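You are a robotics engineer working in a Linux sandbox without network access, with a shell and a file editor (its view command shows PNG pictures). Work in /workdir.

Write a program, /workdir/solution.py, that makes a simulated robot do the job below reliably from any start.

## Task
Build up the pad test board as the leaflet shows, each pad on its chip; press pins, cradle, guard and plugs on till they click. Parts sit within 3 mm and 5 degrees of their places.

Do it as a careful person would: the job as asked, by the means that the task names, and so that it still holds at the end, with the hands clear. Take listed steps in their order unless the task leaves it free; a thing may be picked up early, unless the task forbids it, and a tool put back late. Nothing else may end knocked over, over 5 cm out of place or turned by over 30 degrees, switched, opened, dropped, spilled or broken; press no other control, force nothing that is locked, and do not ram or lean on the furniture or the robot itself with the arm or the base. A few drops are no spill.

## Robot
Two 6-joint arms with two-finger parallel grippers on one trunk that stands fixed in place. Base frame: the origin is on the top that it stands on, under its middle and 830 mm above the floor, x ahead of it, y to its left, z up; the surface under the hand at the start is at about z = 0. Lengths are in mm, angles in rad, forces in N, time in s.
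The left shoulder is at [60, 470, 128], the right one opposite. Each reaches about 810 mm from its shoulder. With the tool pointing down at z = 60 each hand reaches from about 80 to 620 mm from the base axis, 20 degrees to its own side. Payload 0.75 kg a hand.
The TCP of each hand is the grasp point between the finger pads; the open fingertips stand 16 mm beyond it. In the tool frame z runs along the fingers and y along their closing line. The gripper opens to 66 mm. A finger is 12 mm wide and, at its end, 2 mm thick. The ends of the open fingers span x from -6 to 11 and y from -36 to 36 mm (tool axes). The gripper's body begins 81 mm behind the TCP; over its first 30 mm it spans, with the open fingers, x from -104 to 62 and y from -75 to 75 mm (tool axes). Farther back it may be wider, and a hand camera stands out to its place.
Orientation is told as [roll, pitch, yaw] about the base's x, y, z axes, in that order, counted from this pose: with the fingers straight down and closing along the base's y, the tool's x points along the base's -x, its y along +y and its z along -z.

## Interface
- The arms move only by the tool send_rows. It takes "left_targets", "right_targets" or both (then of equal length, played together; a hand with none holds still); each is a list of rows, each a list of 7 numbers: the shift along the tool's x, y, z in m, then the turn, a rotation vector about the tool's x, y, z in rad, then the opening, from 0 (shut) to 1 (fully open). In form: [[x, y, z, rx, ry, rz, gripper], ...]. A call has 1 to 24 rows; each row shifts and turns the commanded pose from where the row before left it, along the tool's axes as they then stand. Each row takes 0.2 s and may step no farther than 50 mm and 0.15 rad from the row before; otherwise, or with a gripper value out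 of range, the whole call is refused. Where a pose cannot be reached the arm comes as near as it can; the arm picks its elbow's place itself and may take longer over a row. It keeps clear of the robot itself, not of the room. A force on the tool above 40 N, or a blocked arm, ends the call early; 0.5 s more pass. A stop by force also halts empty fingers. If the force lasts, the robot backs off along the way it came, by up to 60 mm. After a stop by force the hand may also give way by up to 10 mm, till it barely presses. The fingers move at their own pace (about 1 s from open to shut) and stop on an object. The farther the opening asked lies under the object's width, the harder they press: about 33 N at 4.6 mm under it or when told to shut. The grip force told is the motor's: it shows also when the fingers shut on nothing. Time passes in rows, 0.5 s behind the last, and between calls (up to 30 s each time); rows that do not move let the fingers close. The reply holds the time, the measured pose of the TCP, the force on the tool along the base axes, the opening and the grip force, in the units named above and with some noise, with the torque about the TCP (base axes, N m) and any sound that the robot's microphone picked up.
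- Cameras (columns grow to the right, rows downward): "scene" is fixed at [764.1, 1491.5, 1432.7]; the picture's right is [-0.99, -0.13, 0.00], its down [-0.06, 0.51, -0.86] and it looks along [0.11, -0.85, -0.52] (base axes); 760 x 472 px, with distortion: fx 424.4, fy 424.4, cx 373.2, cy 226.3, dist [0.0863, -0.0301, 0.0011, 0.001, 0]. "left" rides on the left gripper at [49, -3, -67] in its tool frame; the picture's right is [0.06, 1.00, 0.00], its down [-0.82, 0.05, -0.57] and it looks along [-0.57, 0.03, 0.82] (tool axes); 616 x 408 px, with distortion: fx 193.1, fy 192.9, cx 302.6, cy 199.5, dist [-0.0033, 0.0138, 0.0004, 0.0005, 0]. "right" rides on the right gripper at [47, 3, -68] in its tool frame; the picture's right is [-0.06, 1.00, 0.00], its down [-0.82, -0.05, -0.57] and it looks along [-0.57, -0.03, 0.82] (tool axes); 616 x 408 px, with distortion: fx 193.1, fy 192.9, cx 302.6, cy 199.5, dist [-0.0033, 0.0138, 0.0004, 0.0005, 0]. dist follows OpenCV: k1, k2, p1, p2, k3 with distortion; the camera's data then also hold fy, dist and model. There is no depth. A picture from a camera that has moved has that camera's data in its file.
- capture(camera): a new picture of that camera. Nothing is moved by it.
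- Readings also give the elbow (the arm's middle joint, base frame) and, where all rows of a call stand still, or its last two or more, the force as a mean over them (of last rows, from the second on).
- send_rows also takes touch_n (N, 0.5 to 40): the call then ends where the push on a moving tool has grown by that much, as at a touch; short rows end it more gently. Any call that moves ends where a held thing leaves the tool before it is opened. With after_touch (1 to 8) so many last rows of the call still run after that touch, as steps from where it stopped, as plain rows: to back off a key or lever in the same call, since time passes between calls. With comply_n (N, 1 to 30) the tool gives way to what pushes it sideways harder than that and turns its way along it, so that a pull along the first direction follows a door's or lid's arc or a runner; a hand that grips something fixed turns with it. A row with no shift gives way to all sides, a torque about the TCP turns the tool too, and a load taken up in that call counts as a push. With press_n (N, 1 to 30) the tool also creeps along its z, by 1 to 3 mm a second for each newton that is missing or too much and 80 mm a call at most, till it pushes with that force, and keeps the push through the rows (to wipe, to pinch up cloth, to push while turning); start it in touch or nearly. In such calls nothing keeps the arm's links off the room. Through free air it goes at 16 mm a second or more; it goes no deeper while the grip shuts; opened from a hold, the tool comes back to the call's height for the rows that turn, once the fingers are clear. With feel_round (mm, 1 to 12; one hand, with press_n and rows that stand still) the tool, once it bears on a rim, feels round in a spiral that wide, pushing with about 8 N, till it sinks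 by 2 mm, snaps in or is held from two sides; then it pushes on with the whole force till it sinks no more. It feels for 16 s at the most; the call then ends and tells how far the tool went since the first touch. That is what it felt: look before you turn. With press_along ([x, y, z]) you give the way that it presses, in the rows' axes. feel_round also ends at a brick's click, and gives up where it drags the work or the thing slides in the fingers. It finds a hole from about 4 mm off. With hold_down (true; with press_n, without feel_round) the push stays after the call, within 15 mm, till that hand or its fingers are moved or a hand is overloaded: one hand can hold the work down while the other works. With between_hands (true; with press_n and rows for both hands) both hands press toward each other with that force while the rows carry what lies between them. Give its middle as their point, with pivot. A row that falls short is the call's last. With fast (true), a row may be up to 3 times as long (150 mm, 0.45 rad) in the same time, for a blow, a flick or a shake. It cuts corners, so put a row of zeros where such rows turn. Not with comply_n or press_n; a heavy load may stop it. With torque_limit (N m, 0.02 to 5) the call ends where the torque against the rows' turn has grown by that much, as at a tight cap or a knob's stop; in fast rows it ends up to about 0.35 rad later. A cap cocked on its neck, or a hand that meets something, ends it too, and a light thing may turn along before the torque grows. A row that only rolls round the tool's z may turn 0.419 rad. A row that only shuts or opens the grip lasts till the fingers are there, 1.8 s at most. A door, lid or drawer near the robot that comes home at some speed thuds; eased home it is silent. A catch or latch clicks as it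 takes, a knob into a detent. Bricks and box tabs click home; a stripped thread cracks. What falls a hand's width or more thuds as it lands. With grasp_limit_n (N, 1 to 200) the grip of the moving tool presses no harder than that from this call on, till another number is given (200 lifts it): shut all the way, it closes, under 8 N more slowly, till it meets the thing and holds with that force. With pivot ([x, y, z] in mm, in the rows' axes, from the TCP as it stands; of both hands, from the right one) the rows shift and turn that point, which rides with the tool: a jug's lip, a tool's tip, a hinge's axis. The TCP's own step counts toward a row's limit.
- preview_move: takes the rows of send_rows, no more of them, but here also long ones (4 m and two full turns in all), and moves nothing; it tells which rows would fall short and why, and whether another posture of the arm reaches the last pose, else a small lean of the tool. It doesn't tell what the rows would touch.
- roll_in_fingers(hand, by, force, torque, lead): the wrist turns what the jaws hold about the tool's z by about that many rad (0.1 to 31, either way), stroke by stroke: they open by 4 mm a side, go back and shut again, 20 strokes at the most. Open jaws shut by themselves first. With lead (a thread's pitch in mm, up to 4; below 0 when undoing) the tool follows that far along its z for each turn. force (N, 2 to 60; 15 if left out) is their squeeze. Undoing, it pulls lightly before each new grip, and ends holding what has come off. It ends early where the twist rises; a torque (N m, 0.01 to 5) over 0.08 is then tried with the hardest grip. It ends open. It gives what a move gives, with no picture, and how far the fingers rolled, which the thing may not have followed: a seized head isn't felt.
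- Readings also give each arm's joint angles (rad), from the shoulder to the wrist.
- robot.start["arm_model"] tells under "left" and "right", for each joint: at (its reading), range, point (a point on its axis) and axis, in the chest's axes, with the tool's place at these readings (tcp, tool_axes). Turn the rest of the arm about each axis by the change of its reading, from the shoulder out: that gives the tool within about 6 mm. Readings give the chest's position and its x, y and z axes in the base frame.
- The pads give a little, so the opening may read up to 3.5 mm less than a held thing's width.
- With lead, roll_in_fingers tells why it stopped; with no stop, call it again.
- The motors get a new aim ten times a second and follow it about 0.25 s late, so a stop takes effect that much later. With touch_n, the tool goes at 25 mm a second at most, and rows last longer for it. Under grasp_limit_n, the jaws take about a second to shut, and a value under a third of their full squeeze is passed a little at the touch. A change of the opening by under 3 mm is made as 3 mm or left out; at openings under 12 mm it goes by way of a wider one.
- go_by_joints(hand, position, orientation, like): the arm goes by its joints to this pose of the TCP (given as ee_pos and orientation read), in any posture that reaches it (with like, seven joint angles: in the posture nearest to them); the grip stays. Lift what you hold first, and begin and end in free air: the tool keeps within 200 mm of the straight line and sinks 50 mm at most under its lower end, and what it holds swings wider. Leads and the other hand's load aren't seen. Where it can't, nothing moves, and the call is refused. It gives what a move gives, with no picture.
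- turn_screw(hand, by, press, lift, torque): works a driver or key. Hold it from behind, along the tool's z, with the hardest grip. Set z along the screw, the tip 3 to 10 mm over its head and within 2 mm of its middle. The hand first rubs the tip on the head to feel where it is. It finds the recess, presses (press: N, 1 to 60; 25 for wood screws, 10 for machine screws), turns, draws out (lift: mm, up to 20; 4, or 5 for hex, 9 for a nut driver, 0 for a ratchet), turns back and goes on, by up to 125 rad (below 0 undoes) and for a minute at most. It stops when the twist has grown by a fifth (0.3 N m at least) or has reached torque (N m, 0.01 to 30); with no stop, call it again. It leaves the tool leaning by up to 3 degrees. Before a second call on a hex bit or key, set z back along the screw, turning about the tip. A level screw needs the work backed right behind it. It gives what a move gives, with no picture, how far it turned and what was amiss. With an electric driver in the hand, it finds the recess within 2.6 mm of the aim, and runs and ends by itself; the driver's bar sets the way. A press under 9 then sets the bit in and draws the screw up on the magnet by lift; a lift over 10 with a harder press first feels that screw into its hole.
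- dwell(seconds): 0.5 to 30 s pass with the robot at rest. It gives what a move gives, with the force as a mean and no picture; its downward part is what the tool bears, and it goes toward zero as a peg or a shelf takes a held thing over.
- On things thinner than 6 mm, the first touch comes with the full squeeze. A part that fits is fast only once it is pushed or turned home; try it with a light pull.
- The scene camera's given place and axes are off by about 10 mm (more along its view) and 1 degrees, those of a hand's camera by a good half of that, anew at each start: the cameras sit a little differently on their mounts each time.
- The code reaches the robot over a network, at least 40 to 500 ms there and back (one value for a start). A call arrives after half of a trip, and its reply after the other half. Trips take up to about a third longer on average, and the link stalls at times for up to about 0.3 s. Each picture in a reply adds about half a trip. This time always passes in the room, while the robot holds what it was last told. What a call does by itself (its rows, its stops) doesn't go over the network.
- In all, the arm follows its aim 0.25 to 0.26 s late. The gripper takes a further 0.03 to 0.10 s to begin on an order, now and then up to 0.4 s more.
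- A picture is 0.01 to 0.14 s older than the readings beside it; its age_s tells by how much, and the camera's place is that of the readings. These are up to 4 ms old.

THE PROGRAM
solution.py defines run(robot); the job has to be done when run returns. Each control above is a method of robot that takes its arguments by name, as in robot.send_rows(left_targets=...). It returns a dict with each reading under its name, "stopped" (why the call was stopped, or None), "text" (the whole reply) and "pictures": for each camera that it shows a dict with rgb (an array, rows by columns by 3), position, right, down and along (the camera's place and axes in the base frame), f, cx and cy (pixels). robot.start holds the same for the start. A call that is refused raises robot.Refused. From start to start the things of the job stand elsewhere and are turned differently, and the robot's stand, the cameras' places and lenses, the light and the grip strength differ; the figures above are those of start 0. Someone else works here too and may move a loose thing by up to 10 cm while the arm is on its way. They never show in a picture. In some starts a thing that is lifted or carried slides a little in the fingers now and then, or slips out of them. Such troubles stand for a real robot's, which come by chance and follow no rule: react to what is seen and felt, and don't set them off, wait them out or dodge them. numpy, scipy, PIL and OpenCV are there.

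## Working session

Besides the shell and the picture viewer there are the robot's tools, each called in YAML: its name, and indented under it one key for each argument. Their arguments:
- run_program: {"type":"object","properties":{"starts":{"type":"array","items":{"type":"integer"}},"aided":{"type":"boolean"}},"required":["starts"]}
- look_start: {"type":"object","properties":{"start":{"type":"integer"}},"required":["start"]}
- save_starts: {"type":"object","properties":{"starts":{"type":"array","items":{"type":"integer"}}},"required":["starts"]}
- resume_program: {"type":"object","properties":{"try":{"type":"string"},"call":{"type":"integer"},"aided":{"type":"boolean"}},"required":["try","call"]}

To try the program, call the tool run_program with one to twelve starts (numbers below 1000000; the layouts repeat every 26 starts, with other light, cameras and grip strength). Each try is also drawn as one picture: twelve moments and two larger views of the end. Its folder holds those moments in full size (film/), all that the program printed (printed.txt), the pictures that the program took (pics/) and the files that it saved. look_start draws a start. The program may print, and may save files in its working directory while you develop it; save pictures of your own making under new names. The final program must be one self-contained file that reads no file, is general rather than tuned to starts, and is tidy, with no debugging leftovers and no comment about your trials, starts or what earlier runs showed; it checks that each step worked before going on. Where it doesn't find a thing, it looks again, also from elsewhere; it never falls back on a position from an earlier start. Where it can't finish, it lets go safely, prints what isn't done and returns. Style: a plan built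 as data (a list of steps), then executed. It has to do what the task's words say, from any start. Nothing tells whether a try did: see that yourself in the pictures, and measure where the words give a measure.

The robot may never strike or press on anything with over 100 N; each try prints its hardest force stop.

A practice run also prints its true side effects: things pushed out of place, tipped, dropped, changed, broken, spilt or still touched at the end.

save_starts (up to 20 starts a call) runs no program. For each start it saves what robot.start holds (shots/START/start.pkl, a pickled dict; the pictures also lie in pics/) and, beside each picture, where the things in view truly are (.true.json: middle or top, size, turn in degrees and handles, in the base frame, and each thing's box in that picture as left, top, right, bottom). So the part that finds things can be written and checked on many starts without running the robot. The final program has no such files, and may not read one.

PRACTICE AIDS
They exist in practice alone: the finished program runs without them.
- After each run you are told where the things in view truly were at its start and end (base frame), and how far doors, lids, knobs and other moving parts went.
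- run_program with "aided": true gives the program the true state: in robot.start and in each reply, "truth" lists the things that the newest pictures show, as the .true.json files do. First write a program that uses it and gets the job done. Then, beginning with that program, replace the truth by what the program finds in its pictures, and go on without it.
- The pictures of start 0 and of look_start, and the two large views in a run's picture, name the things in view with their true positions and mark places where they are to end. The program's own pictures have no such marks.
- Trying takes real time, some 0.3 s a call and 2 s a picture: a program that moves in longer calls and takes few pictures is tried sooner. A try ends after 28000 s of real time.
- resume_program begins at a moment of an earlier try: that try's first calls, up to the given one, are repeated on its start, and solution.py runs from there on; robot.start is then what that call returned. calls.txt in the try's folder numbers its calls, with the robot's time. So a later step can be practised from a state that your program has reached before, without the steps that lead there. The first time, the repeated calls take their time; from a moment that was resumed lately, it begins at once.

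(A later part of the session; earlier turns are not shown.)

```bash
cd /workdir && cat src/o_mount.py
```

```text
# ---------------------------------------------------------------- picking up and setting down

def lose(scene, thing, reason):
    scene.things = [each for each in scene.things if each is not thing]
    scene.last_seen = thing.centre
    raise Setback(f"the {thing.kind.name} {reason}")


def approach(scene, thing, move):
    """Bring the open hand to just before a grasp, and look whether the part is there."""
    arm, kind = move.arm, thing.kind
    make_way(scene, arm)
    grasp = arm.link.forward(move.pick)
    back = 35 + max(kind.size) / 4
    for up, behind in ((10, back), (30, back), (50, back), (50, 20), (60, 0), (35, 0)):
        q, reach = arm.link.solve(shift(z=up) @ grasp @ shift(z=-behind))
        if within_reach(q, reach) and scene.room(arm, q, OPEN).min() > 4:
            break
    if arm.width != OPEN:
        arm.grip(OPEN)
    go(scene, arm, q)
    shots = look_aside(scene, arm)
    arm.follow([q])
    shots.append(arm.look())
    found = [each for each in scene.recognise(shots, kind, thing.centre, 15, [thing])
             if not scene.taken(apply(each[1], kind.head), [thing])]
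    keep(shots, kind, found[0][1] if found else thing.pose)  #D
    note("approach", kind.name, np.array([each[0] for each in found]))  #D
    if not found or found[0][0] < LIKELY - 0.1:
        lose(scene, thing, "isn't where it was")
    near = [each for each in found if each[0] > 0.7 * found[0][0]]
    thing.pose = min(near, key=lambda each: norm(apply(each[1], kind.head) - apply(thing.pose, kind.head)))[1]
    check_truth(thing)  #D


def prepare(scene, things, seat):
    """Go up to whichever of the things is easiest to bring to the seat; gives it and what to do with it."""
    for arm in scene.arms:
        park(scene, arm)
    options = []
    for thing in sorted(things, key=lambda each: min(square_picks(scene, arm, each, each.pose).costs.min() for arm in scene.arms)):
        options.append((thing, choose_move(scene, thing, seat, limit=min((move.cost for _, move in options), default=np.inf))))
    thing, move = min(options, key=lambda pair: pair[1].cost)
    for _ in range(3):
        note("move", thing.kind.name, type(move).__name__, move.arm.name, move.cost, move.goal is seat)  #D
        if np.isinf(move.cost):
            lose(scene, thing, "can't be grasped")
        approach(scene, thing, move)
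        planned, move = move, choose_move(scene, thing, seat, move)
        if move.cost < planned.cost + 2 * DETOUR and np.abs(move.pick - planned.pick).max() < 0.55:
            note("then", type(move).__name__, move.cost, move.goal is seat)  #D
            return thing, move
        if move.cost > planned.cost + 2 * DETOUR:
            move = choose_move(scene, thing, seat)
    raise Setback(f"the {thing.kind.name} doesn't show clearly")


def come_down(scene, thing, arm, q, opening):
    """Set the fingers down at a posture beside a part; gives the tool's pose there."""
    target = arm.link.forward(q)
    arm.grip(opening)
    arm.line(shift(z=min(thing.kind.size[2], 30) / 2 + 20) @ target, 10)
    arm.settle(target, FINGERTIP, across=0.8, tries=14)
    arm.relax()
    left = arm.error(target, FINGERTIP)[2]
    note("at", left, apply(inverse(target) @ arm.tool, FINGERTIP) - FINGERTIP, np.arccos(-target[2, 2]) / DEG, opening, arm.force)  #D
    if left > 4:
        give_up(scene, thing, arm, q, "can't be got at")
    return target


def give_up(scene, thing, arm, q, reason):
    arm.failures.append(q)
    scene.misses.append(apply(thing.pose, thing.kind.head))
    arm.line(shift(z=40) @ arm.tool, 10)
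    lose(scene, thing, reason)


def nudge(scene, thing, push):
    """Push a part along with shut fingers."""
    arm = push.arm
    start = come_down(scene, thing, arm, push.pick, 0)
    for target in between(start, shift(*push.way) @ start, 6):
        if not arm.creep(target, FINGERTIP, 8, 0.6, 0) or norm(arm.error(target, FINGERTIP)) > 14:
            break
    note("nudged", arm.error(shift(*push.way) @ start, FINGERTIP), arm.force)  #D
    arm.line(shift(*-4 * unit(push.way[:2]), 40) @ arm.tool, 8)
    thing.pose = push.goal


def take(scene, thing, move, seat):
    arm, kind = move.arm, thing.kind
    grasp = come_down(scene, thing, arm, move.pick, move.opening)
    arm.grip(0, grasp_limit_n=kind.squeeze)
    note("shut", arm.opening)  #D
    least, most = kind.width - 4, kind.width + 1.1
    if move.goal is not seat:
        least, most = 1.5 if kind.round else least, most + 2
    if not least < arm.opening < most:
        arm.grip(max(move.opening, arm.opening + 4))
        give_up(scene, thing, arm, move.pick, "isn't between the fingers")
    scene.things.remove(thing)
    scene.handled.add(kind)
    arm.load = Thing(kind, shift(*(inverse(arm.tool) @ grasp)[:3, 3] * (1, 0, 1)) @ inverse(move.hold))
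    arm.load.seat, arm.load.girth = arm.load.pose, arm.opening
    arm.line(shift(z=20) @ grasp, 5)
    check_load(scene, arm)


def check_load(scene, arm):
    """Make sure that the hand still has its part."""
    load = arm.load
    if arm.opening < max(load.girth - 4, 1):
        arm.load, scene.last_seen = None, apply(arm.tool, FINGERTIP)
        raise Setback(f"the {load.kind.name} slipped out of the fingers")


def see_load(scene, arm, shots):
    """See how the part lies in the fingers."""
    check_load(scene, arm)
    load, views = arm.load, [shot.seen_in(shot.tool) for shot in shots]
    sigma = spread((3 if load.kind.round else 0.8, 0.3, 0.8), (0.6, 0.4, 0.7))
    fit = best_fit(views, load.kind, [load.seat], sigma, scene.rng, 2, 6)
    wider = best_fit(views, load.kind, [load.seat], spread((4, 0.6, 5), (1.5, 5, 1.5)), scene.rng, 4, 24, max(fit.score, 0.6))
    note("held", fit.score, wider.score, fit.count, to_twist(inverse(load.seat) @ fit.pose) / spread(1, 1), to_twist(inverse(load.seat) @ wider.pose) / spread(1, 1))  #D
    slid = wider.score > fit.score + 0.1
    fit = wider if slid else fit
    keep(views, load.kind, fit.pose, load.seat)  #D
    if fit.score > 0.3:
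        load.pose = weigh_depth(arm, fit.pose)
        note("  taken", slid, to_twist(inverse(load.seat) @ load.pose) / spread(1, 1))  #D
        load.seat = load.pose if slid else load.seat


def weigh_depth(arm, seen):
    """The camera tells poorly how far off a small part is: weigh that against the grasp, and against a slide down."""
    load, back = arm.load, inverse(seen)
    line = unit(apply(back, arm.lens[:3, 3]) - load.kind.head)
    slide = load.kind.head - apply(back @ load.seat, load.kind.head)
    doubt = np.diag(np.square((0.7, 0.3, 3)))
    blur = 0.02 * np.eye(3) + np.outer(line, line) * np.square(800 / load.kind.width ** 2)
    return seen @ shift(*doubt @ np.linalg.solve(doubt + blur, slide) - slide)


def leaving(scene, arm, where, slack, near=None):
    """The best way for the hand to leave its part at a pose, or at one that is as good."""
    load, arm.load = arm.load, None
    best = hold_costs(scene, arm, load.kind, where, [inverse(load.pose)], [load.girth + 6], (), slack, near)
    arm.load = load
    return best.costs[0], arm.link.forward(best.postures[0]) @ load.pose


def placing(scene, arm, where, near=None):
    cost, where = leaving(scene, arm, where, 4, near)
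    if np.isinf(cost):
        raise Setback(f"the {arm.load.kind.name} is held awkwardly")
    return where


def release(scene, arm, where):
    """Let go of the part, which now lies at this pose, and draw the hand up and back."""
    thing = Thing(arm.load.kind, where)
    arm.relax()
    arm.grip(arm.opening + 7, grasp_limit_n=200)
    arm.load = None
    scene.things.append(thing)
    arm.line(shift(z=22) @ arm.tool, 5)
    return thing


def set_down(scene, arm, spot):
    """Lay down what the hand holds at a free spot."""
    spot = placing(scene, arm, spot)
    target = spot @ inverse(arm.load.pose)
    go(scene, arm, arm.link.solve(shift(z=15) @ target)[0])
    check_load(scene, arm)
    arm.settle(shift(z=4) @ target, FINGERTIP, across=2, tries=3)
    arm.lower(target, FINGERTIP, 9, -1)
    check_load(scene, arm)
    release(scene, arm, spot)


def put_by(scene, arm):
    """Lay down what the hand holds at the best free spot, if need be just as it hangs."""
    kind = arm.load.kind
    hanging = pose(DOWNWARD) @ arm.load.pose
    hanging = shift(*-apply(hanging, kind.middle)[:2], -min(apply(hanging, kind.skin)[:, 2].min(), -FINGERTIP[2])) @ hanging
    for attitude in (kind.rests[0], hanging):
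        spots = [spot @ inverse(kind.rests[0]) @ attitude for spot in free_spots(scene, arm.load)[:80]]
        costs = [leaving(scene, arm, spot, 2)[0] + norm(spot[:3, 3] - scene.board.centre) / 200 for spot in spots]
        if np.isfinite(costs).any():
            return set_down(scene, arm, spots[np.argmin(costs)])
    raise Setback(f"there is no free spot for the {kind.name}")


# ---------------------------------------------------------------- mounting parts

# Where to try a part when it doesn't go in, in mm along and across the camera's view from where its place seems to be.
TRIALS = sorted(((1.4 * along + 0.7 * (across % 2), 1.2 * across) for along in range(-4, 5) for across in range(-2, 3)),
                key=lambda offset: np.hypot(offset[0] / 1.6, offset[1]))[:17]


def see_board(scene, arm, shots):
    """Note where the pictures put the board with all that is mounted on it; True if they show it."""
    for shot in scene.screen(shots, scene.board, *scene.mounted):
        shot.blockers += [(arm.load.kind.shape, shot.tool @ arm.load.pose)] if arm.load else []
    fit = best_fit(shots, scene.assembly, [scene.board.pose], spread(2, 0.6), scene.rng, 2, 8, 0.55)
    note("board", fit.score, fit.count, to_twist(inverse(scene.board.pose) @ fit.pose) / spread(1, 1))  #D
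    if fit.score > 0.42 and fit.count > 60:
        scene.place_board(fit.pose)
    return fit.score > 0.42


def find_board_again(scene, arm):
    """Look for a board that isn't where it was."""
    shots = [shot for _ in range(3) for shot in look_at(scene, arm, scene.board.centre, 330, [scene.board], True)]
    scene.screen(shots, scene.board, *scene.mounted)
    level = flat(*scene.board.pose[:2, 3], 0, heading(scene.board.pose))
    guesses = [level] + [guess for shot in shots for guess in green_patches(shot)]
    fit = best_fit(shots, scene.assembly, guesses, spread((15, 15, 1), (0.3, 0.3, 5)), scene.rng, 6, 20, 0.55)
    note("board again", fit.score, to_twist(inverse(scene.board.pose) @ fit.pose) / spread(1, 1))  #D
    if fit.score > 0.4:
        scene.place_board(fit.pose)
    raise Setback("the board wasn't where it had been")


def see_seat(scene, arm, part, seat, shots):
    """The pose of a seat, given in the board's frame, by the pictures."""
    if not see_board(scene, arm, shots):
        find_board_again(scene, arm)
    for host in scene.of(part.host):
        fit = fit_shape(shots, host.kind.shape, host.pose, spread(0.6, 0.4), (2.5, 2, 1.5))
        note("host", fit.score, fit.count, to_twist(inverse(host.pose) @ fit.pose) / spread(1, 1))  #D
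        return fit.pose @ inverse(host.seat) @ seat
    return scene.board.pose @ seat


def level_axes(tool):
    """Level axes ahead of the hand's camera and along the fingers' closing line, and the upright one."""
    across = unit(tool[:3, 1] * (1, 1, 0))
    return np.c_[np.cross(across, UP), across, UP]


def hover_over(scene, arm, part):
    """Bring the held part over its seat and see how both lie; gives the pose that the part is to take."""
    place = placing(scene, arm, scene.board.pose @ shift(*part.seat))
    for _ in range(3):
        seat = inverse(scene.board.pose) @ place
        seat = flat(*part.seat, heading(seat) if part.kind.round else np.round(heading(seat) / (np.pi / 2)) * np.pi / 2)
        hover = shift(z=part.entry + 18) @ place @ inverse(arm.load.pose)
        go(scene, arm, arm.link.solve(hover)[0])
        check_load(scene, arm)
        shots = look_aside(scene, arm, 30 + part.kind.width / 2)
        arm.line(hover, 15)
        shots.append(arm.look())
        see_load(scene, arm, shots)
        place = placing(scene, arm, see_seat(scene, arm, part, seat, shots), arm.q)
        if np.abs(arm.link.solve(place @ inverse(arm.load.pose))[0] - arm.q).max() < 0.3:
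            return place
    raise Setback(f"the {part.kind.name} is held awkwardly")


def line_up(scene, arm, part, place, above, across):
    """Hold the part still, that far above its guides and within across mm of its line."""
    start, point = shift(z=part.entry + above) @ place @ inverse(arm.load.pose), arm.load.pose[:3, 3]
    arm.settle(start, point, part.kind.size[0] / 2, across, 14)
    note("over", arm.error(start, point))  #D
    check_load(scene, arm)
    if norm(arm.error(start, point)[:2]) > 2.5 or arm.error(start, point)[2] > 5:
        raise Setback(f"the {part.kind.name} can't be held over its place")


def guide_in(scene, arm, part, place, offsets):
    """Try the part at these offsets from its place; gives where it went in, or None."""
    for offset in offsets:
        trial = shift(*level_axes(arm.tool)[:, :2] @ offset) @ place
        line_up(scene, arm, part, trial, 5, 1)
        line_up(scene, arm, part, trial, 1.3, 0.35)
        target, point = trial @ inverse(arm.load.pose), arm.load.pose[:3, 3]
        left = part.entry and arm.lower(target, point, 11, -0.5, part.kind.size[0] / 2)
        note("in", np.array(offset), left, arm.error(target, point))  #D
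        if not part.entry or left < part.entry - 3.5:
            return trial
        arm.relax()
        check_load(scene, arm)
        arm.line(shift(z=part.entry + 9) @ target, 5)


def put_in(scene, arm, part):
    """Bring the held part over its seat, guide it in and push it home; gives whether it clicked."""
    clicks = arm.clicks
    for offsets in (TRIALS[:1], TRIALS[:3], TRIALS[:7], TRIALS):
        if (place := guide_in(scene, arm, part, hover_over(scene, arm, part), offsets)) is not None:
            break
    else:
        raise Setback(f"the {part.kind.name} doesn't go in")
    target, point = place @ inverse(arm.load.pose), arm.load.pose[:3, 3]
    for _ in range(3):
        if part.clicks and arm.clicks == clicks:
            check_load(scene, arm)
            left = arm.lower(target, point, 37, -6, part.kind.size[0] / 2, 1.0)
            note("pushed", left, arm.clicks - clicks, arm.force, arm.error(target, point))  #D
            arm.relax()
    return release(scene, arm, place), arm.clicks > clicks


def see_mounted(scene, arm, thing, seat):
    """How the part lies in its seat: the twist from there, or None if it isn't near."""
    for step in (shift(z=25) @ arm.tool @ shift(z=-25), shift(z=25) @ arm.tool):
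        q, reach = arm.link.solve(step)
        if within_reach(q, reach) and scene.room(arm, q, OPEN).min() > 3:
            arm.follow([q])
            break
    arm.grip(OPEN)
    shots = [arm.look()] + look_aside(scene, arm)
    see_board(scene, arm, shots)
    scene.screen(shots, thing)
    sigma = spread((1.5, 1.5, 0.05), (0.1, 0.1, 0.01 if thing.kind.round else 2))
    fit = best_fit(shots, thing.kind, [scene.board.pose @ seat], sigma, scene.rng, 3, 10, 0.6)
    keep(shots, thing.kind, fit.pose)  #D
    note("mounted", fit.score, fit.count, to_twist(inverse(scene.board.pose @ seat) @ fit.pose) / spread(1, 1))  #D
    thing.pose = fit.pose
    return to_twist(inverse(scene.board.pose @ seat) @ fit.pose) if fit.score > 0.35 else None


def mount(scene, part):
    """Fetch a part and mount it on the board."""
    for _ in range(5):
        seat = scene.board.pose @ shift(*part.seat)
        thing, move = prepare(scene, find(scene, part.kind), seat)
        if isinstance(move, Push):
            nudge(scene, thing, move)
            continue
        take(scene, thing, move, seat)
        if move.goal is seat:
            break
        set_down(scene, move.arm, move.goal)
    else:
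        raise Setback(f"the {part.kind.name} can't be brought to its place")
    thing, clicked = put_in(scene, move.arm, part)
    seat = flat(*part.seat, np.round(heading(inverse(scene.board.pose) @ thing.pose) / (np.pi / 2)) * np.pi / 2)
    error = see_mounted(scene, move.arm, thing, seat)
    seated = error is not None and norm(error[:2]) < 2.2 and abs(error[2]) < 2.2 and abs(error[5]) < 3.5 * DEG
    if not (clicked or seated):
        raise Setback(f"the {part.kind.name} doesn't sit right")
    scene.add_mounted(thing, shift(*part.seat))
```

```bash
cd /workdir && cat src/z_plan.py src/n_stock.py src/l_moves.py
```

```text
# ---------------------------------------------------------------- the plan

# A part's seat is in the board's frame; entry is how far above it the part meets its guides, clicks whether it
# has to be pressed home, host the part that it has to be lined up with.
Part = namedtuple("Part", "kind seat entry clicks host", defaults=[0, False, None])
Step = namedtuple("Step", "what action details", defaults=[()])


def mounting(what, *part):
    return Step(what, mount, [Part(*part)])


PLAN = [
    Step("find the board, the trays and the leaflet", get_bearings),
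    Step("make room for the arms", set_leaflet_aside),
    Step("find the parts", take_stock),
    mounting("lay the blue pad on its chip", BLUE_PAD, (-36, 12, 25.6)),
    mounting("lay the pink pad on its chip", PINK_PAD, (0, 12, 27.6)),
    mounting("lay the yellow pad on its chip", YELLOW_PAD, (36, 12, 23.6)),
    mounting("set the heat sink on the pads", SINK, (0, 12, 31.6), 12.4),
    mounting("press the first pin in", PIN, (-66, -6, 22.6), 15, True),
    mounting("press the second pin in", PIN, (66, 30, 22.6), 15, True),
    mounting("press the third pin in", PIN, (66, -6, 22.6), 15, True),
    mounting("press the fourth pin in", PIN, (-66, 30, 22.6), 15, True),
    mounting("press the cradle on", CRADLE, (0, 12, 49.6), 12, True),
    mounting("lay the first fan in", FAN, (-22, 12, 64.6), 8, False, CRADLE),
    mounting("lay the second fan in", FAN, (22, 12, 64.6), 8, False, CRADLE),
    mounting("press the guard on", GUARD, (0, 12, 72.6), 12, True, CRADLE),
    mounting("press the red plug in", RED_PLUG, (-40, -39, 21.7), 10, True),
    mounting("press the white plug in", WHITE_PLUG, (0, -39, 21.7), 10, True),
    mounting("press the orange plug in", ORANGE_PLUG, (40, -39, 21.7), 10, True),
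]
TIDYING = [
    Step("put the leaflet back", put_leaflet_back),
    Step("take the hands away", lambda scene: [park(scene, arm) for arm in scene.arms]),
]
ATTEMPTS = 4


def recover(scene):
    """After a setback: ease off, rise a little and lay down what a hand still holds."""
    for arm in scene.arms:
        arm.relax()
        if arm.tool[2, 3] < 130:
            arm.follow(at_height(arm.link, np.tile(arm.q, (4, 1)), arm.tool[2, 3] + np.linspace(8, 32, 4)))
        if arm.load:
            check_load(scene, arm)
            put_by(scene, arm)


def carry_out(scene, step):
    """Try a step until it has worked; False if it never did."""
    for attempt in range(ATTEMPTS):
        try:
            if attempt:
                recover(scene)
            step.action(scene, *step.details)
            return True
        except Setback as setback:
            print(f"{step.what}: {setback}")
    return False


def run(robot):
    scene = Scene([Arm(robot, name) for name in ("left", "right")])
    undone = list(PLAN)
    while undone and carry_out(scene, undone[0]):
        undone.pop(0)
    undone += [step for step in [Step("lay down what is held", recover)] + TIDYING if not carry_out(scene, step)]
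    print("not done: " + "; ".join(step.what for step in undone) if undone else "The board is built up.")


# ---------------------------------------------------------------- taking stock

# The loose parts, those that are plainest to see first.
STOCK = {SINK: 1, CRADLE: 1, GUARD: 1, FAN: 2, BLUE_PAD: 1, YELLOW_PAD: 1, PINK_PAD: 1,
         RED_PLUG: 1, ORANGE_PLUG: 1, PIN: 4, WHITE_PLUG: 1}
SURE, LIKELY = 0.62, 0.42


def comb(scene, points, distance):
    """Pictures of many places, each taken by the nearer arm."""
    shots = []
    for arm in scene.arms:
        own = [point for point in points if scene.nearest_arm(point) is arm]
        if own:
            make_way(scene, arm)
        while own:
            point = own.pop(norm(np.array(own) - arm.tool[:3, 3], axis=1).argmin())
            shots += look_at(scene, arm, point, distance)
    return shots


def best_shots(shots, point, count=3):
    """The pictures that show a place from nearest and most steeply."""
    def worth(shot):
        line = shot.camera[:3, 3] - point
        framed = shot.shows(shot.project(point + lattice((-25, 25, 3), (-25, 25, 3), (0, 0, 1)))).mean()
        return framed ** 2 * line[2] / norm(line) ** 2.5

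    return sorted(shots, key=worth)[-count:]


def look_closely(scene, kind, point):
    arm = scene.nearest_arm(point)
    make_way(scene, arm)
    shots = look_at(scene, arm, point, 130 + max(kind.size) / 3)
    return shots and shots + look_aside(scene, arm)


def note_parts(scene, shots, centres, reach, kinds):
    """Add the missing parts that the pictures show around some places, with a closer look where in doubt."""
    plans = [PlanView(shots, centre[:2] - reach, centre[:2] + reach, 2, scene) for centre in centres]
    for kind in kinds:
        missing = STOCK[kind] - len(scene.of(kind))
        if missing <= 0:
            continue
        hints = [each for plan in plans for each in plan.suggest(kind, scene.things, 16, 20)
                 if kind in scene.handled or scene.level(apply(each[1], kind.head), -6) < BOARD.ground]
        hints = distinct(hints, [kind.middle], 20, 2 * missing + (8 if kind.round else 2))
        hints += [(0, where) for where in scene.rack_places(kind)]
        found = []
        for _, where in hints:
            point = apply(where, kind.middle)
            found += scene.recognise(best_shots(shots, point), kind, point, 6)
        note(kind.name, np.array([merit for merit, _ in distinct(found, [kind.head], 0.8 * kind.width, missing + 4)]))  #D
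        checked = []
        for merit, where in distinct(found, [kind.head], 0.8 * kind.width, missing + 4):
            point = apply(where, kind.middle)
            if merit < 0.1 or scene.taken(apply(where, kind.head)) or sum(each[0] > SURE for each in checked) >= missing:
                continue
            if merit < SURE and (close := look_closely(scene, kind, point)):
                checked += scene.recognise(close, kind, point, 10)[:1]
                note(" closer", checked and checked[-1][0])  #D
            else:
                checked.append((merit, where))
            checked = distinct(checked, [kind.head], 0.8 * kind.width, missing + 4)
        for merit, where in checked:
            if merit > LIKELY and len(scene.of(kind)) < STOCK[kind] and not scene.taken(apply(where, kind.head)):
                scene.things.append(Thing(kind, where))
                check_truth(scene.things[-1])  #D


def take_stock(scene, kinds=tuple(STOCK), reach=270):
    """Go over the trays, the board and the top around them, and note where the parts lie."""
    grounds = scene.of(SINK_TRAY, FAN_TRAY, BOARD)
    points = [apply(tray.pose, point) for tray in grounds
              for point in lattice((60 - reach, reach - 60, 4), (80 - reach, reach - 80, 4), (10, 10, 1))
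              if tray is not scene.board]
    shots = comb(scene, points + [scene.board.centre], 200)
    scene.calibrate(scene.overview + shots, (3,))
    note_parts(scene, shots, [ground.centre for ground in grounds], reach, kinds)


def find(scene, kind):
    """The loose parts of a kind; where none is known, they are looked for, first where the last one was lost."""
    if not scene.loose(kind) and scene.last_seen is not None:
        points = scene.last_seen * (1, 1, 0) + lattice((-65, 65, 2), (-65, 65, 2), (15, 15, 1))
        note_parts(scene, comb(scene, [*points, points.mean(0)], 190), [scene.last_seen], 150, [kind])
    scene.last_seen = None
    if not scene.loose(kind):
        take_stock(scene, [kind], scene.rng.uniform(260, 330))
    if not scene.loose(kind):
        raise Setback(f"no {kind.name} is to be seen")
    return scene.loose(kind)


# ---------------------------------------------------------------- moving and looking

# Where a hand overlooks the bench: azimuth toward the middle, distance from the shoulder, height, lean and roll.
LOOKOUTS = [(-5, 300, 320, 5, 20), (40, 270, 330, 0, -30), (90, 250, 330, 0, -20), (72, 440, 310, 5, 30),
            (58, 500, 310, 20, -10), (40, 440, 310, 5, -40), (35, 570, 310, 35, 0), (18, 480, 310, 15, 40),
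            (10, 570, 310, 35, -10), (-5, 450, 310, 10, -30)]
OUTER_LOOKOUTS = [(-5, 450, 310, 10, -30), (-40, 430, 320, 10, 0), (-65, 330, 340, 0, 30), (-95, 330, 340, 0, 0)]


def lookout(arm, azimuth, distance, height, lean, roll):
    side = arm.link.side
    above = shift(*arm.told.stand[:2, 3]) @ turn("z", side * azimuth * DEG) @ shift(distance, 0, height)
    return arm.link.solve(above @ turn("y", -lean * DEG) @ turn("z", side * roll * DEG) @ pose(DOWNWARD))[0]


def sweep(arm, q):
    """Swing to a posture at its height, above everything on the bench."""
    way = np.linspace(arm.q, q, int(np.abs(q - arm.q).max() / 0.1) + 3)[1:]
    if not arm.follow(at_height(arm.link, way, arm.link.forward(q)[2, 3])):
        raise Setback(f"the {arm.name} arm met something")


def go(scene, arm, q, but=()):
    """Take an arm, with what it holds, to a posture along a free way."""
    way = scene.route(arm, q, but)
    if way is None:
        raise Setback(f"the {arm.name} arm has no free way")
    if not arm.follow(way):
        raise Setback(f"the {arm.name} arm was stopped: {arm.reply['stopped']}")


def park(scene, arm):
    home = lookout(arm, *LOOKOUTS[0])
    if np.abs(arm.q - home).max() > 0.15:
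        go(scene, arm, home)


def make_way(scene, arm):
    park(scene, scene.other(arm))


def look_at(scene, arm, point, distance, but=(), anyhow=False):
    """A picture of a point, from steeply above and near to where the arm is unless anyhow is set."""
    for extra, lean in ((0, 30), (0, 50), (60, 60), (140, 65)):
        q, steepness = scene.views(arm, point, distance + extra, scene.rng, lean + 20 * anyhow, but)
        for k in np.argsort(0.1 * np.abs(q - arm.q).max(1) - steepness if not anyhow else 0 * steepness)[:3]:
            if scene.route(arm, q[k]) is not None:
                go(scene, arm, q[k])
                return [arm.look()]
    return []


def look_aside(scene, arm, by=45):
    """A picture from beside the place where the arm is."""
    for step in ((0, by, 0), (0, -by, 0), (by, 0, -10), (-by, 0, -10), (0, by, -30), (0, -by, -30)):
        q, reach = arm.link.solve(arm.tool @ shift(*step))
        if within_reach(q, reach) and np.abs(q - arm.q).max() < 0.6 and scene.room(arm, q, arm.opening).min() > 8:
            arm.follow([q])
            return [arm.look()]
    return []
```

```bash
cd /workdir && cat src/j_scene.py src/f_arm.py
```

```text
# ---------------------------------------------------------------- finding things

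WORKSPACE = np.array([(-80, -620), (900, 620)])


def paper_share(shots, where):
    """How much of the leaflet's sheet, if it stood there, is brighter than most of each picture."""
    spots = lattice((-190, 190, 7), (0.1, 0.9, 5))
    spots = apply(where, np.c_[spots[:, 0], 153 * spots[:, 1] - 96, 262 * spots[:, 1] + 2])
    bright = []
    for shot in shots:
        pixels = shot.project(spots)
        values = shot.sample(shot.smooth, pixels).mean(1)[shot.shows(pixels)]
        bright.extend(values > np.median(shot.smooth[::8, ::8].mean(2)[shot.free[::8, ::8]]))
    return np.mean(bright or 0)


def paint_seen(shots, kind, where):
    """How well the pictures show a part's paint at each group of its spots, and not at its foils."""
    def level(points):
        values = [colour_match(kind.paint, shot.sample(shot.smooth, pixels)[None])[0][shot.shows(pixels)]
                  for shot in shots for pixels in [shot.project(apply(where, points))]]
        return np.concatenate(values).mean() if any(map(len, values)) else np.nan

    if not kind.paint:
        return 1.0
    return np.nan_to_num(np.min([level(group) for group in kind.spots]) - sum(map(level, kind.foils)))


class Scene(Bench):
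    """The bench, and what the pictures tell about the things on it."""

    def __init__(self, arms):
        super().__init__(arms)
        self.rng = np.random.default_rng(0)
        self.things = [Thing(POST, np.eye(4))] + [Thing(FOOT, shift(*arm.told.stand[:2, 3])) for arm in arms]
        self.board, self.assembly, self.mounted = None, copy.copy(BOARD), []
        self.leaflet_home, self.last_seen, self.overview = None, None, []
        self.handled, self.misses = set(), []

    def loose(self, kind):
        return [thing for thing in self.of(kind) if thing not in self.mounted]

    def taken(self, point, but=()):
        """Whether a known part fills this point."""
        return any(gaps(thing.kind.solids, thing.pose, point[None, None], np.zeros(1))[0] < 1
                   for thing in self.things if thing.kind.holds and thing not in but)

    def rack_places(self, kind):
        """The poses in which rods of a kind stand in their rack."""
        trays = self.of(SINK_TRAY if kind is PIN else FAN_TRAY) if kind.round else []
        return [tray.pose @ shift(*hole) for tray in trays for hole in tray.kind.holes]

    def place_board(self, where):
        self.board.pose = where
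        for thing in self.mounted:
            thing.pose = where @ thing.seat

    def add_mounted(self, thing, seat):
        thing.seat, kind, whole = seat, thing.kind, self.assembly
        self.mounted.append(thing)
        self.place_board(self.board.pose)
        whole.shape = whole.shape.joined(kind.shape, seat[:3, 3])
        whole.sketch = whole.sketch.joined(kind.sketch, seat[:3, 3])

    def screen(self, shots, *but):
        """Tell the pictures which things stand in the view."""
        for shot in shots:
            shot.blockers = [(thing.kind.shape, thing.pose) for thing in self.things if thing not in but]
        return shots

    def find_board(self, shots):
        """Find the board in pictures whose cameras are only roughly known; True if both arms saw it."""
        board = Thing(BOARD, None)
        sightings = [sight(shot, board, guesses, 14, self.rng) for shot in shots if (guesses := green_patches(shot))]
        sightings = [each for each in sightings if each]
        if not sightings:
            return False
        poses = np.array([shot.camera @ seen for shot, _, seen, _ in sightings])
        agree = (norm(poses[:, None, :2, 3] - poses[:, :2, 3], axis=2) < 130) & (poses[:, :2, 0] @ poses[:, :2, 0].T > 0.8)
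        board.pose = poses[agree.sum(1).argmax()]
        sightings = [each for each, good in zip(sightings, agree[agree.sum(1).argmax()]) if good]
        self.things = [thing for thing in self.things if thing is not self.board] + [board]
        self.board = board
        adjust(self.arms, sightings)
        return len({shot.arm for shot, _, _, _ in sightings}) == len(self.arms)

    def calibrate(self, shots, doubts):
        """Refine the arms' models on the board and the trays, which lie within doubt mm of where they seem."""
        for doubt in doubts:
            for shot in shots:
                shot.refresh()
            sightings = [sight(self.screen([shot], thing)[0], thing, [thing.pose], doubt, self.rng)
                         for thing in self.of(BOARD, SINK_TRAY, FAN_TRAY) for shot in shots
                         if self.share_seen(shot, thing) > 0.4]
            if any(sightings):
                adjust(self.arms, [each for each in sightings if each])
                self.place_board(self.board.pose)
        for shot in shots:
            shot.refresh()

    def share_seen(self, shot, thing):
        """How much of a thing's outline the picture shows from near enough."""
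        line = shot.camera[:3, 3] - thing.centre
        if norm(line) > 650 or line[2] < 0.45 * norm(line):
            return 0
        whole = thing.kind.sketch.outline(apply(inverse(thing.pose), shot.camera[:3, 3]))[0]
        return len(self.screen([shot], thing)[0].outline(thing.kind.sketch, thing.pose)[0]) / len(whole)

    def find_furniture(self, shots):
        """Find the leaflet, the signs and the trays."""
        self.things = self.of(POST, FOOT, BOARD)
        wide = PlanView(shots, (-250, -780), (920, 780), 5, self)
        self.things += [Thing(SIGN, where) for score, where in wide.suggest(SIGN, (), 1, 0) if score > 0.25]
        self.pick_out(shots, wide, LEAFLET, 14)
        close = PlanView(shots, *WORKSPACE, 3.5, self)
        for kind in (SINK_TRAY, FAN_TRAY):
            self.pick_out(shots, close, kind, 4)

    def pick_out(self, shots, plan, kind, count):
        """Add the likeliest of the places for a large thing that stands on the top."""
        sigma, candidates = spread((15, 12, 0.01), (0.01, 0.01, 3)), []
        self.screen(shots)
        for score, where in plan.suggest(kind, (), count, 30):
            if all(norm(where[:2, 3] - thing.pose[:2, 3]) > 130 for thing in self.things):
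                for slide in (0, -25, 25):
                    fit = fit_shape(shots, kind.sketch, where @ shift(slide), sigma, (10, 7, 5, 3))
                    paper = paper_share(shots, fit.pose) - 0.7 if kind is LEAFLET else 0
                    candidates.append((fit.score * min(1, fit.count / 100) + score + paper / 2, fit.pose))
        score, where = max(candidates, key=lambda pair: pair[0], default=(0, None))
        if score > 0.55:
            self.things.append(Thing(kind, where))

    def fit_part(self, shots, kind, guess):
        """The best fit near a guess; a lying rod is taken to lie flat unless it clearly leans on something."""
        if not kind.round or abs(guess[2, 2]) > 0.9:
            return best_fit(shots, kind, [guess], spread(4, (5, 5, 0.01 if kind.round else 5)), self.rng, 2, 12)
        eye, length = np.mean([shot.camera[:3, 3] for shot in shots], 0), kind.size[2] - 7
        ends = apply(guess, np.outer((0, length), UP))
        slope, poses = length * (guess[2, 2] - kind.rests[0][2, 2]), []
        for rise in ((slope, 0), (slope + 10, -3), (0, 0))[:2 + (abs(slope) > 3)]:
            tip, head = ends + (eye - ends) * (rise / (eye - ends)[:, 2])[:, None]
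            axis = unit(head - tip)
            poses.append(upright(kind, pose(np.c_[axis, axis, axis], head - axis * length)))
        lying = best_fit(shots, kind, poses[:1], spread(4, (14, 1, 0.01)), self.rng, 1, 12)
        leaning = best_fit(shots, kind, poses[1:], spread(4, (14, 14, 0.01)), self.rng, 1, 12)
        return leaning if leaning.score > lying.score + 0.05 else lying

    def merit(self, shots, kind, fit):
        """How sure it is, from 0 to 1, that a loose part lies where the fit puts it."""
        points = apply(fit.pose, kind.skin)
        afloat = abs((points[:, 2] - self.level(points)).min()) - 4 * kind.rise
        afloat *= not any(gaps(thing.kind.solids, thing.pose, points[None], 0 * points[:, 0])[0] < 3 for thing in self.mounted)
        framed = max(shot.shows(shot.project(points)).mean() for shot in shots)
        head = apply(fit.pose, kind.head)
        trust = 0.8 ** sum(norm((head - miss)[:2]) < 8 for miss in self.misses)
        if self.level(head, -6) == BOARD.ground:
            trust *= 0.75 * (kind in self.handled)
        return (trust * fit.score * min(1, fit.count / 30) * ramp(afloat, 30, 5) * ramp(framed, 0.4, 0.85)
                * ramp(paint_seen(shots, kind, fit.pose), -0.2, 0.33))

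    def recognise(self, shots, kind, around, reach, but=()):
        """The merits and poses, best first, of the parts of a kind that close pictures show around a place."""
        others = [thing for thing in self.things if thing not in but]
        reach += max(kind.size) / 2 + 8
        plan = PlanView(self.screen(shots, *but), around[:2] - reach, around[:2] + reach, 1 + max(kind.size) / 120, self)
        guesses = [guess for _, guess in plan.suggest(kind, others, 10 if kind.round else 3, 9, 15)]
        guesses += [where for where in self.rack_places(kind) if norm(where[:2, 3] - around[:2]) < reach]
        guesses += [thing.pose for thing in but]
        fits = [self.fit_part(shots, kind, guess) for guess in guesses]
        return distinct([(self.merit(shots, kind, fit), fit.pose) for fit in fits], [kind.head], 0.8 * kind.width, 4)


# ---------------------------------------------------------------- arm control

OPEN = 66.0
STIFFNESS = np.array([160, 220, 250, 55, 115, 15]) * 1000
# How far a small step of each joint may miss (rad) when it goes on the way it went, and when it turns back.
SCATTER_ON = np.array([0.3, 0.7, 0.5, 1.2, 0.9, 1.5]) / 1000
SCATTER_BACK = np.array([0.6, 4.0, 1.5, 2.0, 1.5, 2.5]) / 1000


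class Setback(Exception):
    """Something went wrong; its text tells what."""


def play(q):
    """How far each joint's aim has to lead it before its friction lets it move."""
    lean = max(np.sin(q[1]), -0.4)
    return np.array([2.5, 16.5 + 12 * lean, 5 - 2 * lean, 2, 2.8, 3]) / 1000


def sag(q):
    """Where each joint's aim lies from the joint when it just bears the arm's weight."""
    return np.array([0, -15 - 23 * max(np.sin(q[1]), -0.4), -9, 0, 0, 0]) / 1000


class Arm:
    """One arm: what it reads, what its motors aim at, and how both differ from the truth."""

    def __init__(self, robot, name):
        self.robot, self.name = robot, name
        self.told = Linkage(robot.start["arm_model"][name], robot.start["chest position"])
        self.link, self.width, self.load, self.clicks = copy.copy(self.told), OPEN, None, 0
        self.mount = inverse(self.read(robot.start)) @ camera_pose(robot.start["pictures"][name])
        self.lens, self.aim, self.strain = self.mount, self.q + sag(self.q), np.zeros(6)
        self.failures = []

    def read(self, reply):
        orientation = Rotation.from_euler("xyz", reply[self.name + "_orientation"]).as_matrix()
        tool = pose(orientation @ DOWNWARD, reply[self.name + "_ee_pos"])
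        self.q = self.told.solve(tool)[0]
        self.opening = reply[self.name + "_opening"]
        self.force = np.array(reply[self.name + "_ft_force"])
        self.reply = reply
        self.clicks += "snap" in reply["text"] or "click" in reply["text"]
        heard(self, reply)  #D
        return tool

    @property
    def tool(self):
        return self.link.forward(self.q)

    @property
    def lead(self):
        """How far each joint's aim lies ahead of it, against friction or against what the tool touches."""
        return self.aim - self.q - sag(self.q)

    def send(self, aims, rest=1, **options):
        """Take the motors' aim through these joint angles, then rest; False if it was cut short."""
        steps = []
        for aim in aims:
            for count in itertools.count(1):
                poses = self.told.forward(np.linspace(self.aim, aim, count + 1))
                moves = np.array([to_twist(inverse(a) @ b) for a, b in zip(poses, poses[1:])])
                if norm(moves[:, :3], axis=1).max() < 48 and norm(moves[:, 3:], axis=1).max() < 0.145:
                    break
            steps.extend(moves)
            self.aim = aim
        rows = [[*(step[:3] / 1000).tolist(), *step[3:].tolist(), float(self.width / OPEN)]
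                for step in steps + [np.zeros(6)] * rest]
        for first in range(0, len(rows), 24):
            self.read(self.robot.send_rows(**{self.name + "_targets": rows[first:first + 24]}, **options))
            if self.reply["stopped"] or "out of reach" in self.reply["text"]:
                self.aim = self.q + (0 if self.reply["stopped"] else sag(self.q))
                return False
        return True

    def follow(self, path, rest=1, **options):
        """Go through joint angles, leading each joint by its play."""
        path, lead, aims = np.vstack([self.q, path]), self.lead, []
        for before, after in zip(path, path[1:]):
            lead = np.where(np.abs(after - before) > 3e-4, np.sign(after - before) * play(after), 0.6 * lead)
            aims.append(after + sag(after) + lead)
        if not self.send(aims, rest, **options):
            return False
        if np.abs(path[-1] - path[0]).max() > 0.1:
            self.aim = self.q + sag(self.q) + 0.7 * lead
        return True

    def line(self, target, pace=25.0):
        """Move the tool straight to a pose, by pace mm a row."""
        return self.follow(self.link.solve(between(self.tool, target, pace))[0])

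    def error(self, target, point):
        """How far a point of the tool lies from its place at the target pose."""
        return apply(self.tool, point) - apply(target, point)

    def creep(self, target, point, span, leeway=0, push=None):
        """One small step that is likeliest to bring a point of the tool, and what lies span mm beside it, to its
        place at the target pose, give or take leeway mm. Joints that would only add scatter stay.

        With push, the point also leans down with that force; without, it is taken to move freely."""
        levers, axes = self.link.levers(self.q, apply(self.tool, point))
        tolerance = spread(np.array((0.15, 0.15, 0.3)) + leeway, (0.6, 0.6, 0.15 / span / DEG))
        matrix = np.hstack([levers, axes]).T / tolerance[:, None]
        error = np.r_[-self.error(target, point), to_twist(target @ inverse(self.tool))[3:]] / tolerance
        used = np.array(list(itertools.product((0, 1), repeat=6)))
        steps = np.linalg.pinv(matrix * used[:, None]) @ error
        scatter = used * np.where(steps * self.lead > 0, SCATTER_ON, SCATTER_BACK) * norm(matrix, axis=0)
        step = steps[(np.square(steps @ matrix.T - error) + np.square(scatter)).sum(1).argmin()]
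        if np.abs(step).max() > 0.4 or (np.abs(self.q + step - self.told.limits.mean(1)) > np.ptp(self.told.limits, axis=1) / 2).any():
            raise Setback(f"the {self.name} arm can't reach there")
        moving, limit = np.abs(step) > 3e-4, play(self.q)
        lead = np.where(moving, np.sign(step) * limit, 0.6 * np.clip(self.lead - self.strain, -limit, limit))
        self.strain = -(push or 0) * levers[:, 2] / STIFFNESS
        if not self.send([self.q + 0.9 * step + sag(self.q) + lead + self.strain]):
            return False
        if push is None:
            self.aim = self.aim + 0.5 * moving * (lead - self.lead)
        return True

    def settle(self, target, point, span=8, across=0.3, tries=9):
        """Glide down to a pose in ever shorter steps, till a point of the tool is within across mm of its place."""
        for _ in range(tries):
            error, rotation = self.error(target, point), to_twist(target @ inverse(self.tool))[3:]
            trace(self, "settle", error, rotation / DEG, 1000 * self.lead, self.force)  #D
            if abs(error[2]) < max(across, 0.8) and np.hypot(norm(error[:2]), span * rotation[2]) < across:
                return True
            height = max(error[2] / 2 - 1, 0)
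            if self.force[2] > 15 or not self.creep(shift(z=height) @ target, point, span, 0.2 * height):
                break
        return False

    def lower(self, target, point, force, until, span=8, stride=2.0):
        """Go straight down till a point of the tool is until mm above its place at the target pose, till something
        clicks, or till it leans with that force on what holds it up; gives the height that is left."""
        clicks, push, height = self.clicks, max(self.force[2] - 12, 0), self.error(target, point)[2]
        for _ in range(40):
            if height < until + 0.3 or self.clicks > clicks or self.force[2] > force or push > force + 6:
                break
            before, down = height, min(stride, height - until + 0.5)
            moved = self.creep(shift(z=height - down) @ target, point, span, push=push)
            height = self.error(target, point)[2]
            trace(self, "lower", self.error(target, point), to_twist(target @ inverse(self.tool))[3:] / DEG, push, self.force)  #D
            push = max(push + 3.5 * np.clip(1 - 1.5 * (before - height) / down, -1, 1), 0)
            if not moved:
                break
        return height

    def relax(self):
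        """Stop leaning on what lies under the tool."""
        if self.force[2] > 8:
            upward = np.sign(self.link.levers(self.q, self.tool[:3, 3])[0][:, 2]) * (0, 1, 1, 0, 1, 0)
            self.send(np.linspace(self.aim, self.q + sag(self.q) + 0.3 * upward * play(self.q), 3)[1:])
        self.strain = np.zeros(6)

    def grip(self, width, **options):
        self.width = np.clip(width, 0, OPEN)
        return self.send([], **options)

    def look(self):
        self.read(self.robot.dwell(seconds=0.5))
        return Shot(self.robot.capture(camera=self.name)["pictures"][self.name], self)
```

```bash
cd /workdir && cat runs/049_start14/printed.txt | cut -c1-190 | tail -115
```

```text
  #296 at 0.23 [0.21 -0.03 -0.23] 2.48 36 [-0.5 0.7 5.1]
  #297 shut 23.20
  #306 held 0.65 0.83 182 [-2.5 -0.03 2.95 0.3 -0.64 -0.86] [0.32 -0.57 -1.54 0.67 -14 -0.81]
  #306   taken True [0.46 -0.45 -1.83 0.67 -14 -0.81]
  #306 board 0.73 1094 [-0.2 0.07 0.27 -0.33 0.12 0.13]
  #313 held 0.86 0.87 184 [-0.12 -0.13 0.1 -0.07 -0.08 0.07] [-0.11 -0.18 0.09 -0.42 -0.27 0.07]
  #313   taken False [-0.1 -0.11 -0.02 -0.07 -0.08 0.07]
  #313 board 0.78 1075 [0.06 0.18 -0.13 -0.12 -0.09 -0.18]
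  #317 over [-0.34 0.94 0.83]
  #320 over [-0.18 -0.03 -0.05]
  #320 in [0 0] 0 [-0.18 -0.03 1.25]
  #330 board 0.71 1307 [0.13 -0.15 -0.2 -0.09 0.02 0.04]
  #330 mounted 0.70 203 [-2.26 1.15 0.01 -0.01 0 -0.27]
lay the blue pad on its chip: the blue pad doesn't sit right
  #333 move blue pad Move left 0.12 True
  #341 approach blue pad [0.62]
  #341   truth blue pad [282 72 30] err [-2.58 3.16 1.32] tilt 4 
  #341 then Move 0.12 True
  #347 at -0.32 [-0.09 0.51 0.29] 4.38 36 [-1.4 3.4 2.3]
  #348 shut 23.20
  #356 held 0.79 0.81 180 [0.13 -0.15 -1.22 0.83 0.12 -1.47] [2.47 0.91 -4.26 0.74 -22 -1.82]
  #356   taken False [0.05 -0.12 -1.09 0.83 0.12 -1.47]
  #356 board 0.71 1014 [0 -0.05 0.33 0.28 0.1 0.18]
  #360 over [0.15 -0.24 0.21]
  #365 over [0.11 -0.08 -0.25]
  #365 in [0 0] 0 [0.11 -0.08 1.05]
  #374 board 0.69 1460 [-0.02 0.24 -0.14 0.06 -0.05 -0.17]
  #374 mounted 0.77 224 [-0 0.63 0.03 0 -0.05 2.18]
  #374 ok 87s
== [4] lay the pink pad on its chip call 374 t=664
  #376 move pink pad Move left 0.20 True
  #384 approach pink pad [0.75]
  #384   truth pink pad [217 272 18] err [-3.95 2.67 0.24] tilt 3 
  #384 then Move 0.20 True
  #389 at -0.59 [0.61 -0.03 0.59] 3.32 36 [1.6 -0.7 5.2]
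  #390 shut 23.20
  #398 held 0.67 0.64 166 [-0.25 0.03 0.3 0.46 -0.01 -0.85] [-0.75 -0.38 2.75 -1.68 -5.03 -2]
  #398   taken False [-0.13 0.04 0.09 0.46 -0.01 -0.85]
  #398 board 0.65 1177 [-0.2 -0.14 0.22 0.12 0 -0.01]
  #404 over [-0.01 0.72 -0.43]
  #408 over [-0.18 0.53 0.53]
  #408 in [0 0] 0 [-0.18 0.53 1.83]
  #418 board 0.69 1707 [0.07 -0.25 0.24 -0.32 -0.12 0.08]
  #418 mounted 0.61 213 [-0.52 0.55 0.01 -0.01 -0.02 1.15]
  #418 ok 46s
== [5] lay the yellow pad on its chip call 418 t=722
  #420 move yellow pad Move left 0.10 True
  #427 approach yellow pad [0.8]
  #427   truth yellow pad [241 399 19] err [-3.48 2.08 -0.6] tilt 9 
  #427 then Move 0.24 True
  #437 at 0.37 [-0.17 -0.02 -0.39] 7.63 36 [7.3 -1.7 0.6]
  #438 shut 23.40
  #447 held 0.60 0.75 192 [-1.58 0.08 3.28 0.24 -0.17 -0.78] [-1.64 0.14 4.56 0.8 -5.26 -0.48]
  #447   taken True [-1.3 0.17 3.29 0.8 -5.26 -0.48]
  #447 board 0.69 1338 [0.24 0.42 -0.23 0.09 -0.05 0]
  #452 over [-0.29 0.32 -0.08]
  #462 over [0.29 -0.79 1.33]
  #462 in [0 0] 0 [0.29 -0.79 2.63]
  #472 board 0.63 1771 [-0.48 -0.17 0.04 -0.04 -0.09 0.02]
  #472 mounted 0.52 209 [1.1 -0.47 0.01 -0.01 0 -2.94]
  #472 ok 51s
== [6] set the heat sink on the pads call 472 t=792
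  #474 move heat sink Move left 0.06 True
  #481 approach heat sink [0.78]
  #481   truth heat sink [290 295 24] err [-4.01 3.14 0.53] tilt 0 
  #481 then Move 0.06 True
  #487 at 0.09 [0.23 -0.31 -0.09] 0.35 62 [0.6 0.8 6.8]
  #488 shut 49.50
  #496 held 0.27 0.63 1372 [0.09 1.17 -0.71 0.29 -0.88 -1.03] [-1.68 -0.49 -16 -1.4 3.81 0.13]
  #496   taken True [-1.78 -0.55 -16 -1.4 3.81 0.13]
  #496 board 0.15 526 [-0.35 0.79 0.74 -0.13 0.55 0.78]
  #508 board again 0.22 [-17 -4.08 1.95 0.33 0.43 12]
set the heat sink on the pads: the board wasn't where it had been
  #518 move heat sink Move left 0.07 True
  #528 approach heat sink [0.76]
  #528   truth heat sink [69 205 16] err [-3.67 1.37 0.57] tilt 0 
  #528 then Move 0.07 True
  #534 at 0.26 [-0.06 0.43 -0.25] 0.75 62 [0.4 -0.5 5.2]
  #535 shut 49.50
  #543 held 0.81 0.81 1374 [0.35 0.09 0.04 -0.35 -0.1 0.1] [0.35 0.09 0.04 -0.35 -0.1 0.1]
  #543   taken False [0.32 0.06 0.08 -0.35 -0.1 0.1]
  #543 board 0.12 479 [1.11 0.82 -1.84 -0.06 0.72 -0.4]
  #555 board again 0.21 [-12 -30 -1.3 0.65 0.01 -1.83]
set the heat sink on the pads: the board wasn't where it had been
  #569 move heat sink Move left 0.05 True
  #578 approach heat sink [0.79]
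  #578   truth heat sink [74 210 16] err [-3.65 2.06 0.9] tilt 0 
  #578 then Move 0.05 True
  #584 at 0.38 [0.23 -0.15 -0.38] 0.43 62 [1 -1.5 5.3]
  #585 shut 49.50
  #593 held 0.82 0.82 1380 [0.4 0.05 -0.24 -0.44 -0.35 0.22] [0.4 0.05 -0.24 -0.44 -0.35 0.22]
  #593   taken False [0.37 0.02 -0.21 -0.44 -0.35 0.22]
  #593 board 0.14 482 [0.61 2.58 2.77 -0.34 -0.65 -0.5]
  #604 board again 0.22 [23 -28 -2.09 -0.09 1.37 -5.05]
set the heat sink on the pads: the board wasn't where it had been
  #617 move heat sink Move left 0.06 True
  #626 approach heat sink [0.81]
  #626   truth heat sink [74 213 16] err [-3.57 1.9 0.86] tilt 0 
  #626 then Move 0.06 True
  #632 at 0.32 [0.43 -0.52 -0.33] 0.79 62 [0.3 -0.2 5]
  #633 shut 49.50
  #641 held 0.82 0.82 1386 [0.15 0.07 -0.39 -0.46 -0.24 0.03] [0.15 0.06 -0.39 -0.46 -0.24 0.03]
  #641   taken False [0.13 0.03 -0.37 -0.46 -0.24 0.03]
  #641 board 0.11 470 [1.52 2 1.5 -0.08 -0.83 -0.83]
  #652 board again 0.21 [-3.13 13 1.05 0.35 -0.75 -8.47]
set the heat sink on the pads: the board wasn't where it had been
  #652 FAILED 267s
== [] lay down what is held call 652 t=1145
  #660 ok 8s
== [18] put the leaflet back call 660 t=1158
  #660 ok 0s
== [19] take the hands away call 660 t=1158
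  #663 ok 5s
not done: set the heat sink on the pads; press the first pin in; press the second pin in; press the third pin in; press the fourth pin in; press the cradle on; lay the first fan in; lay the 
----------------------------------------------------------------------------------------------------------------------------------------------------------------------------------------------
```

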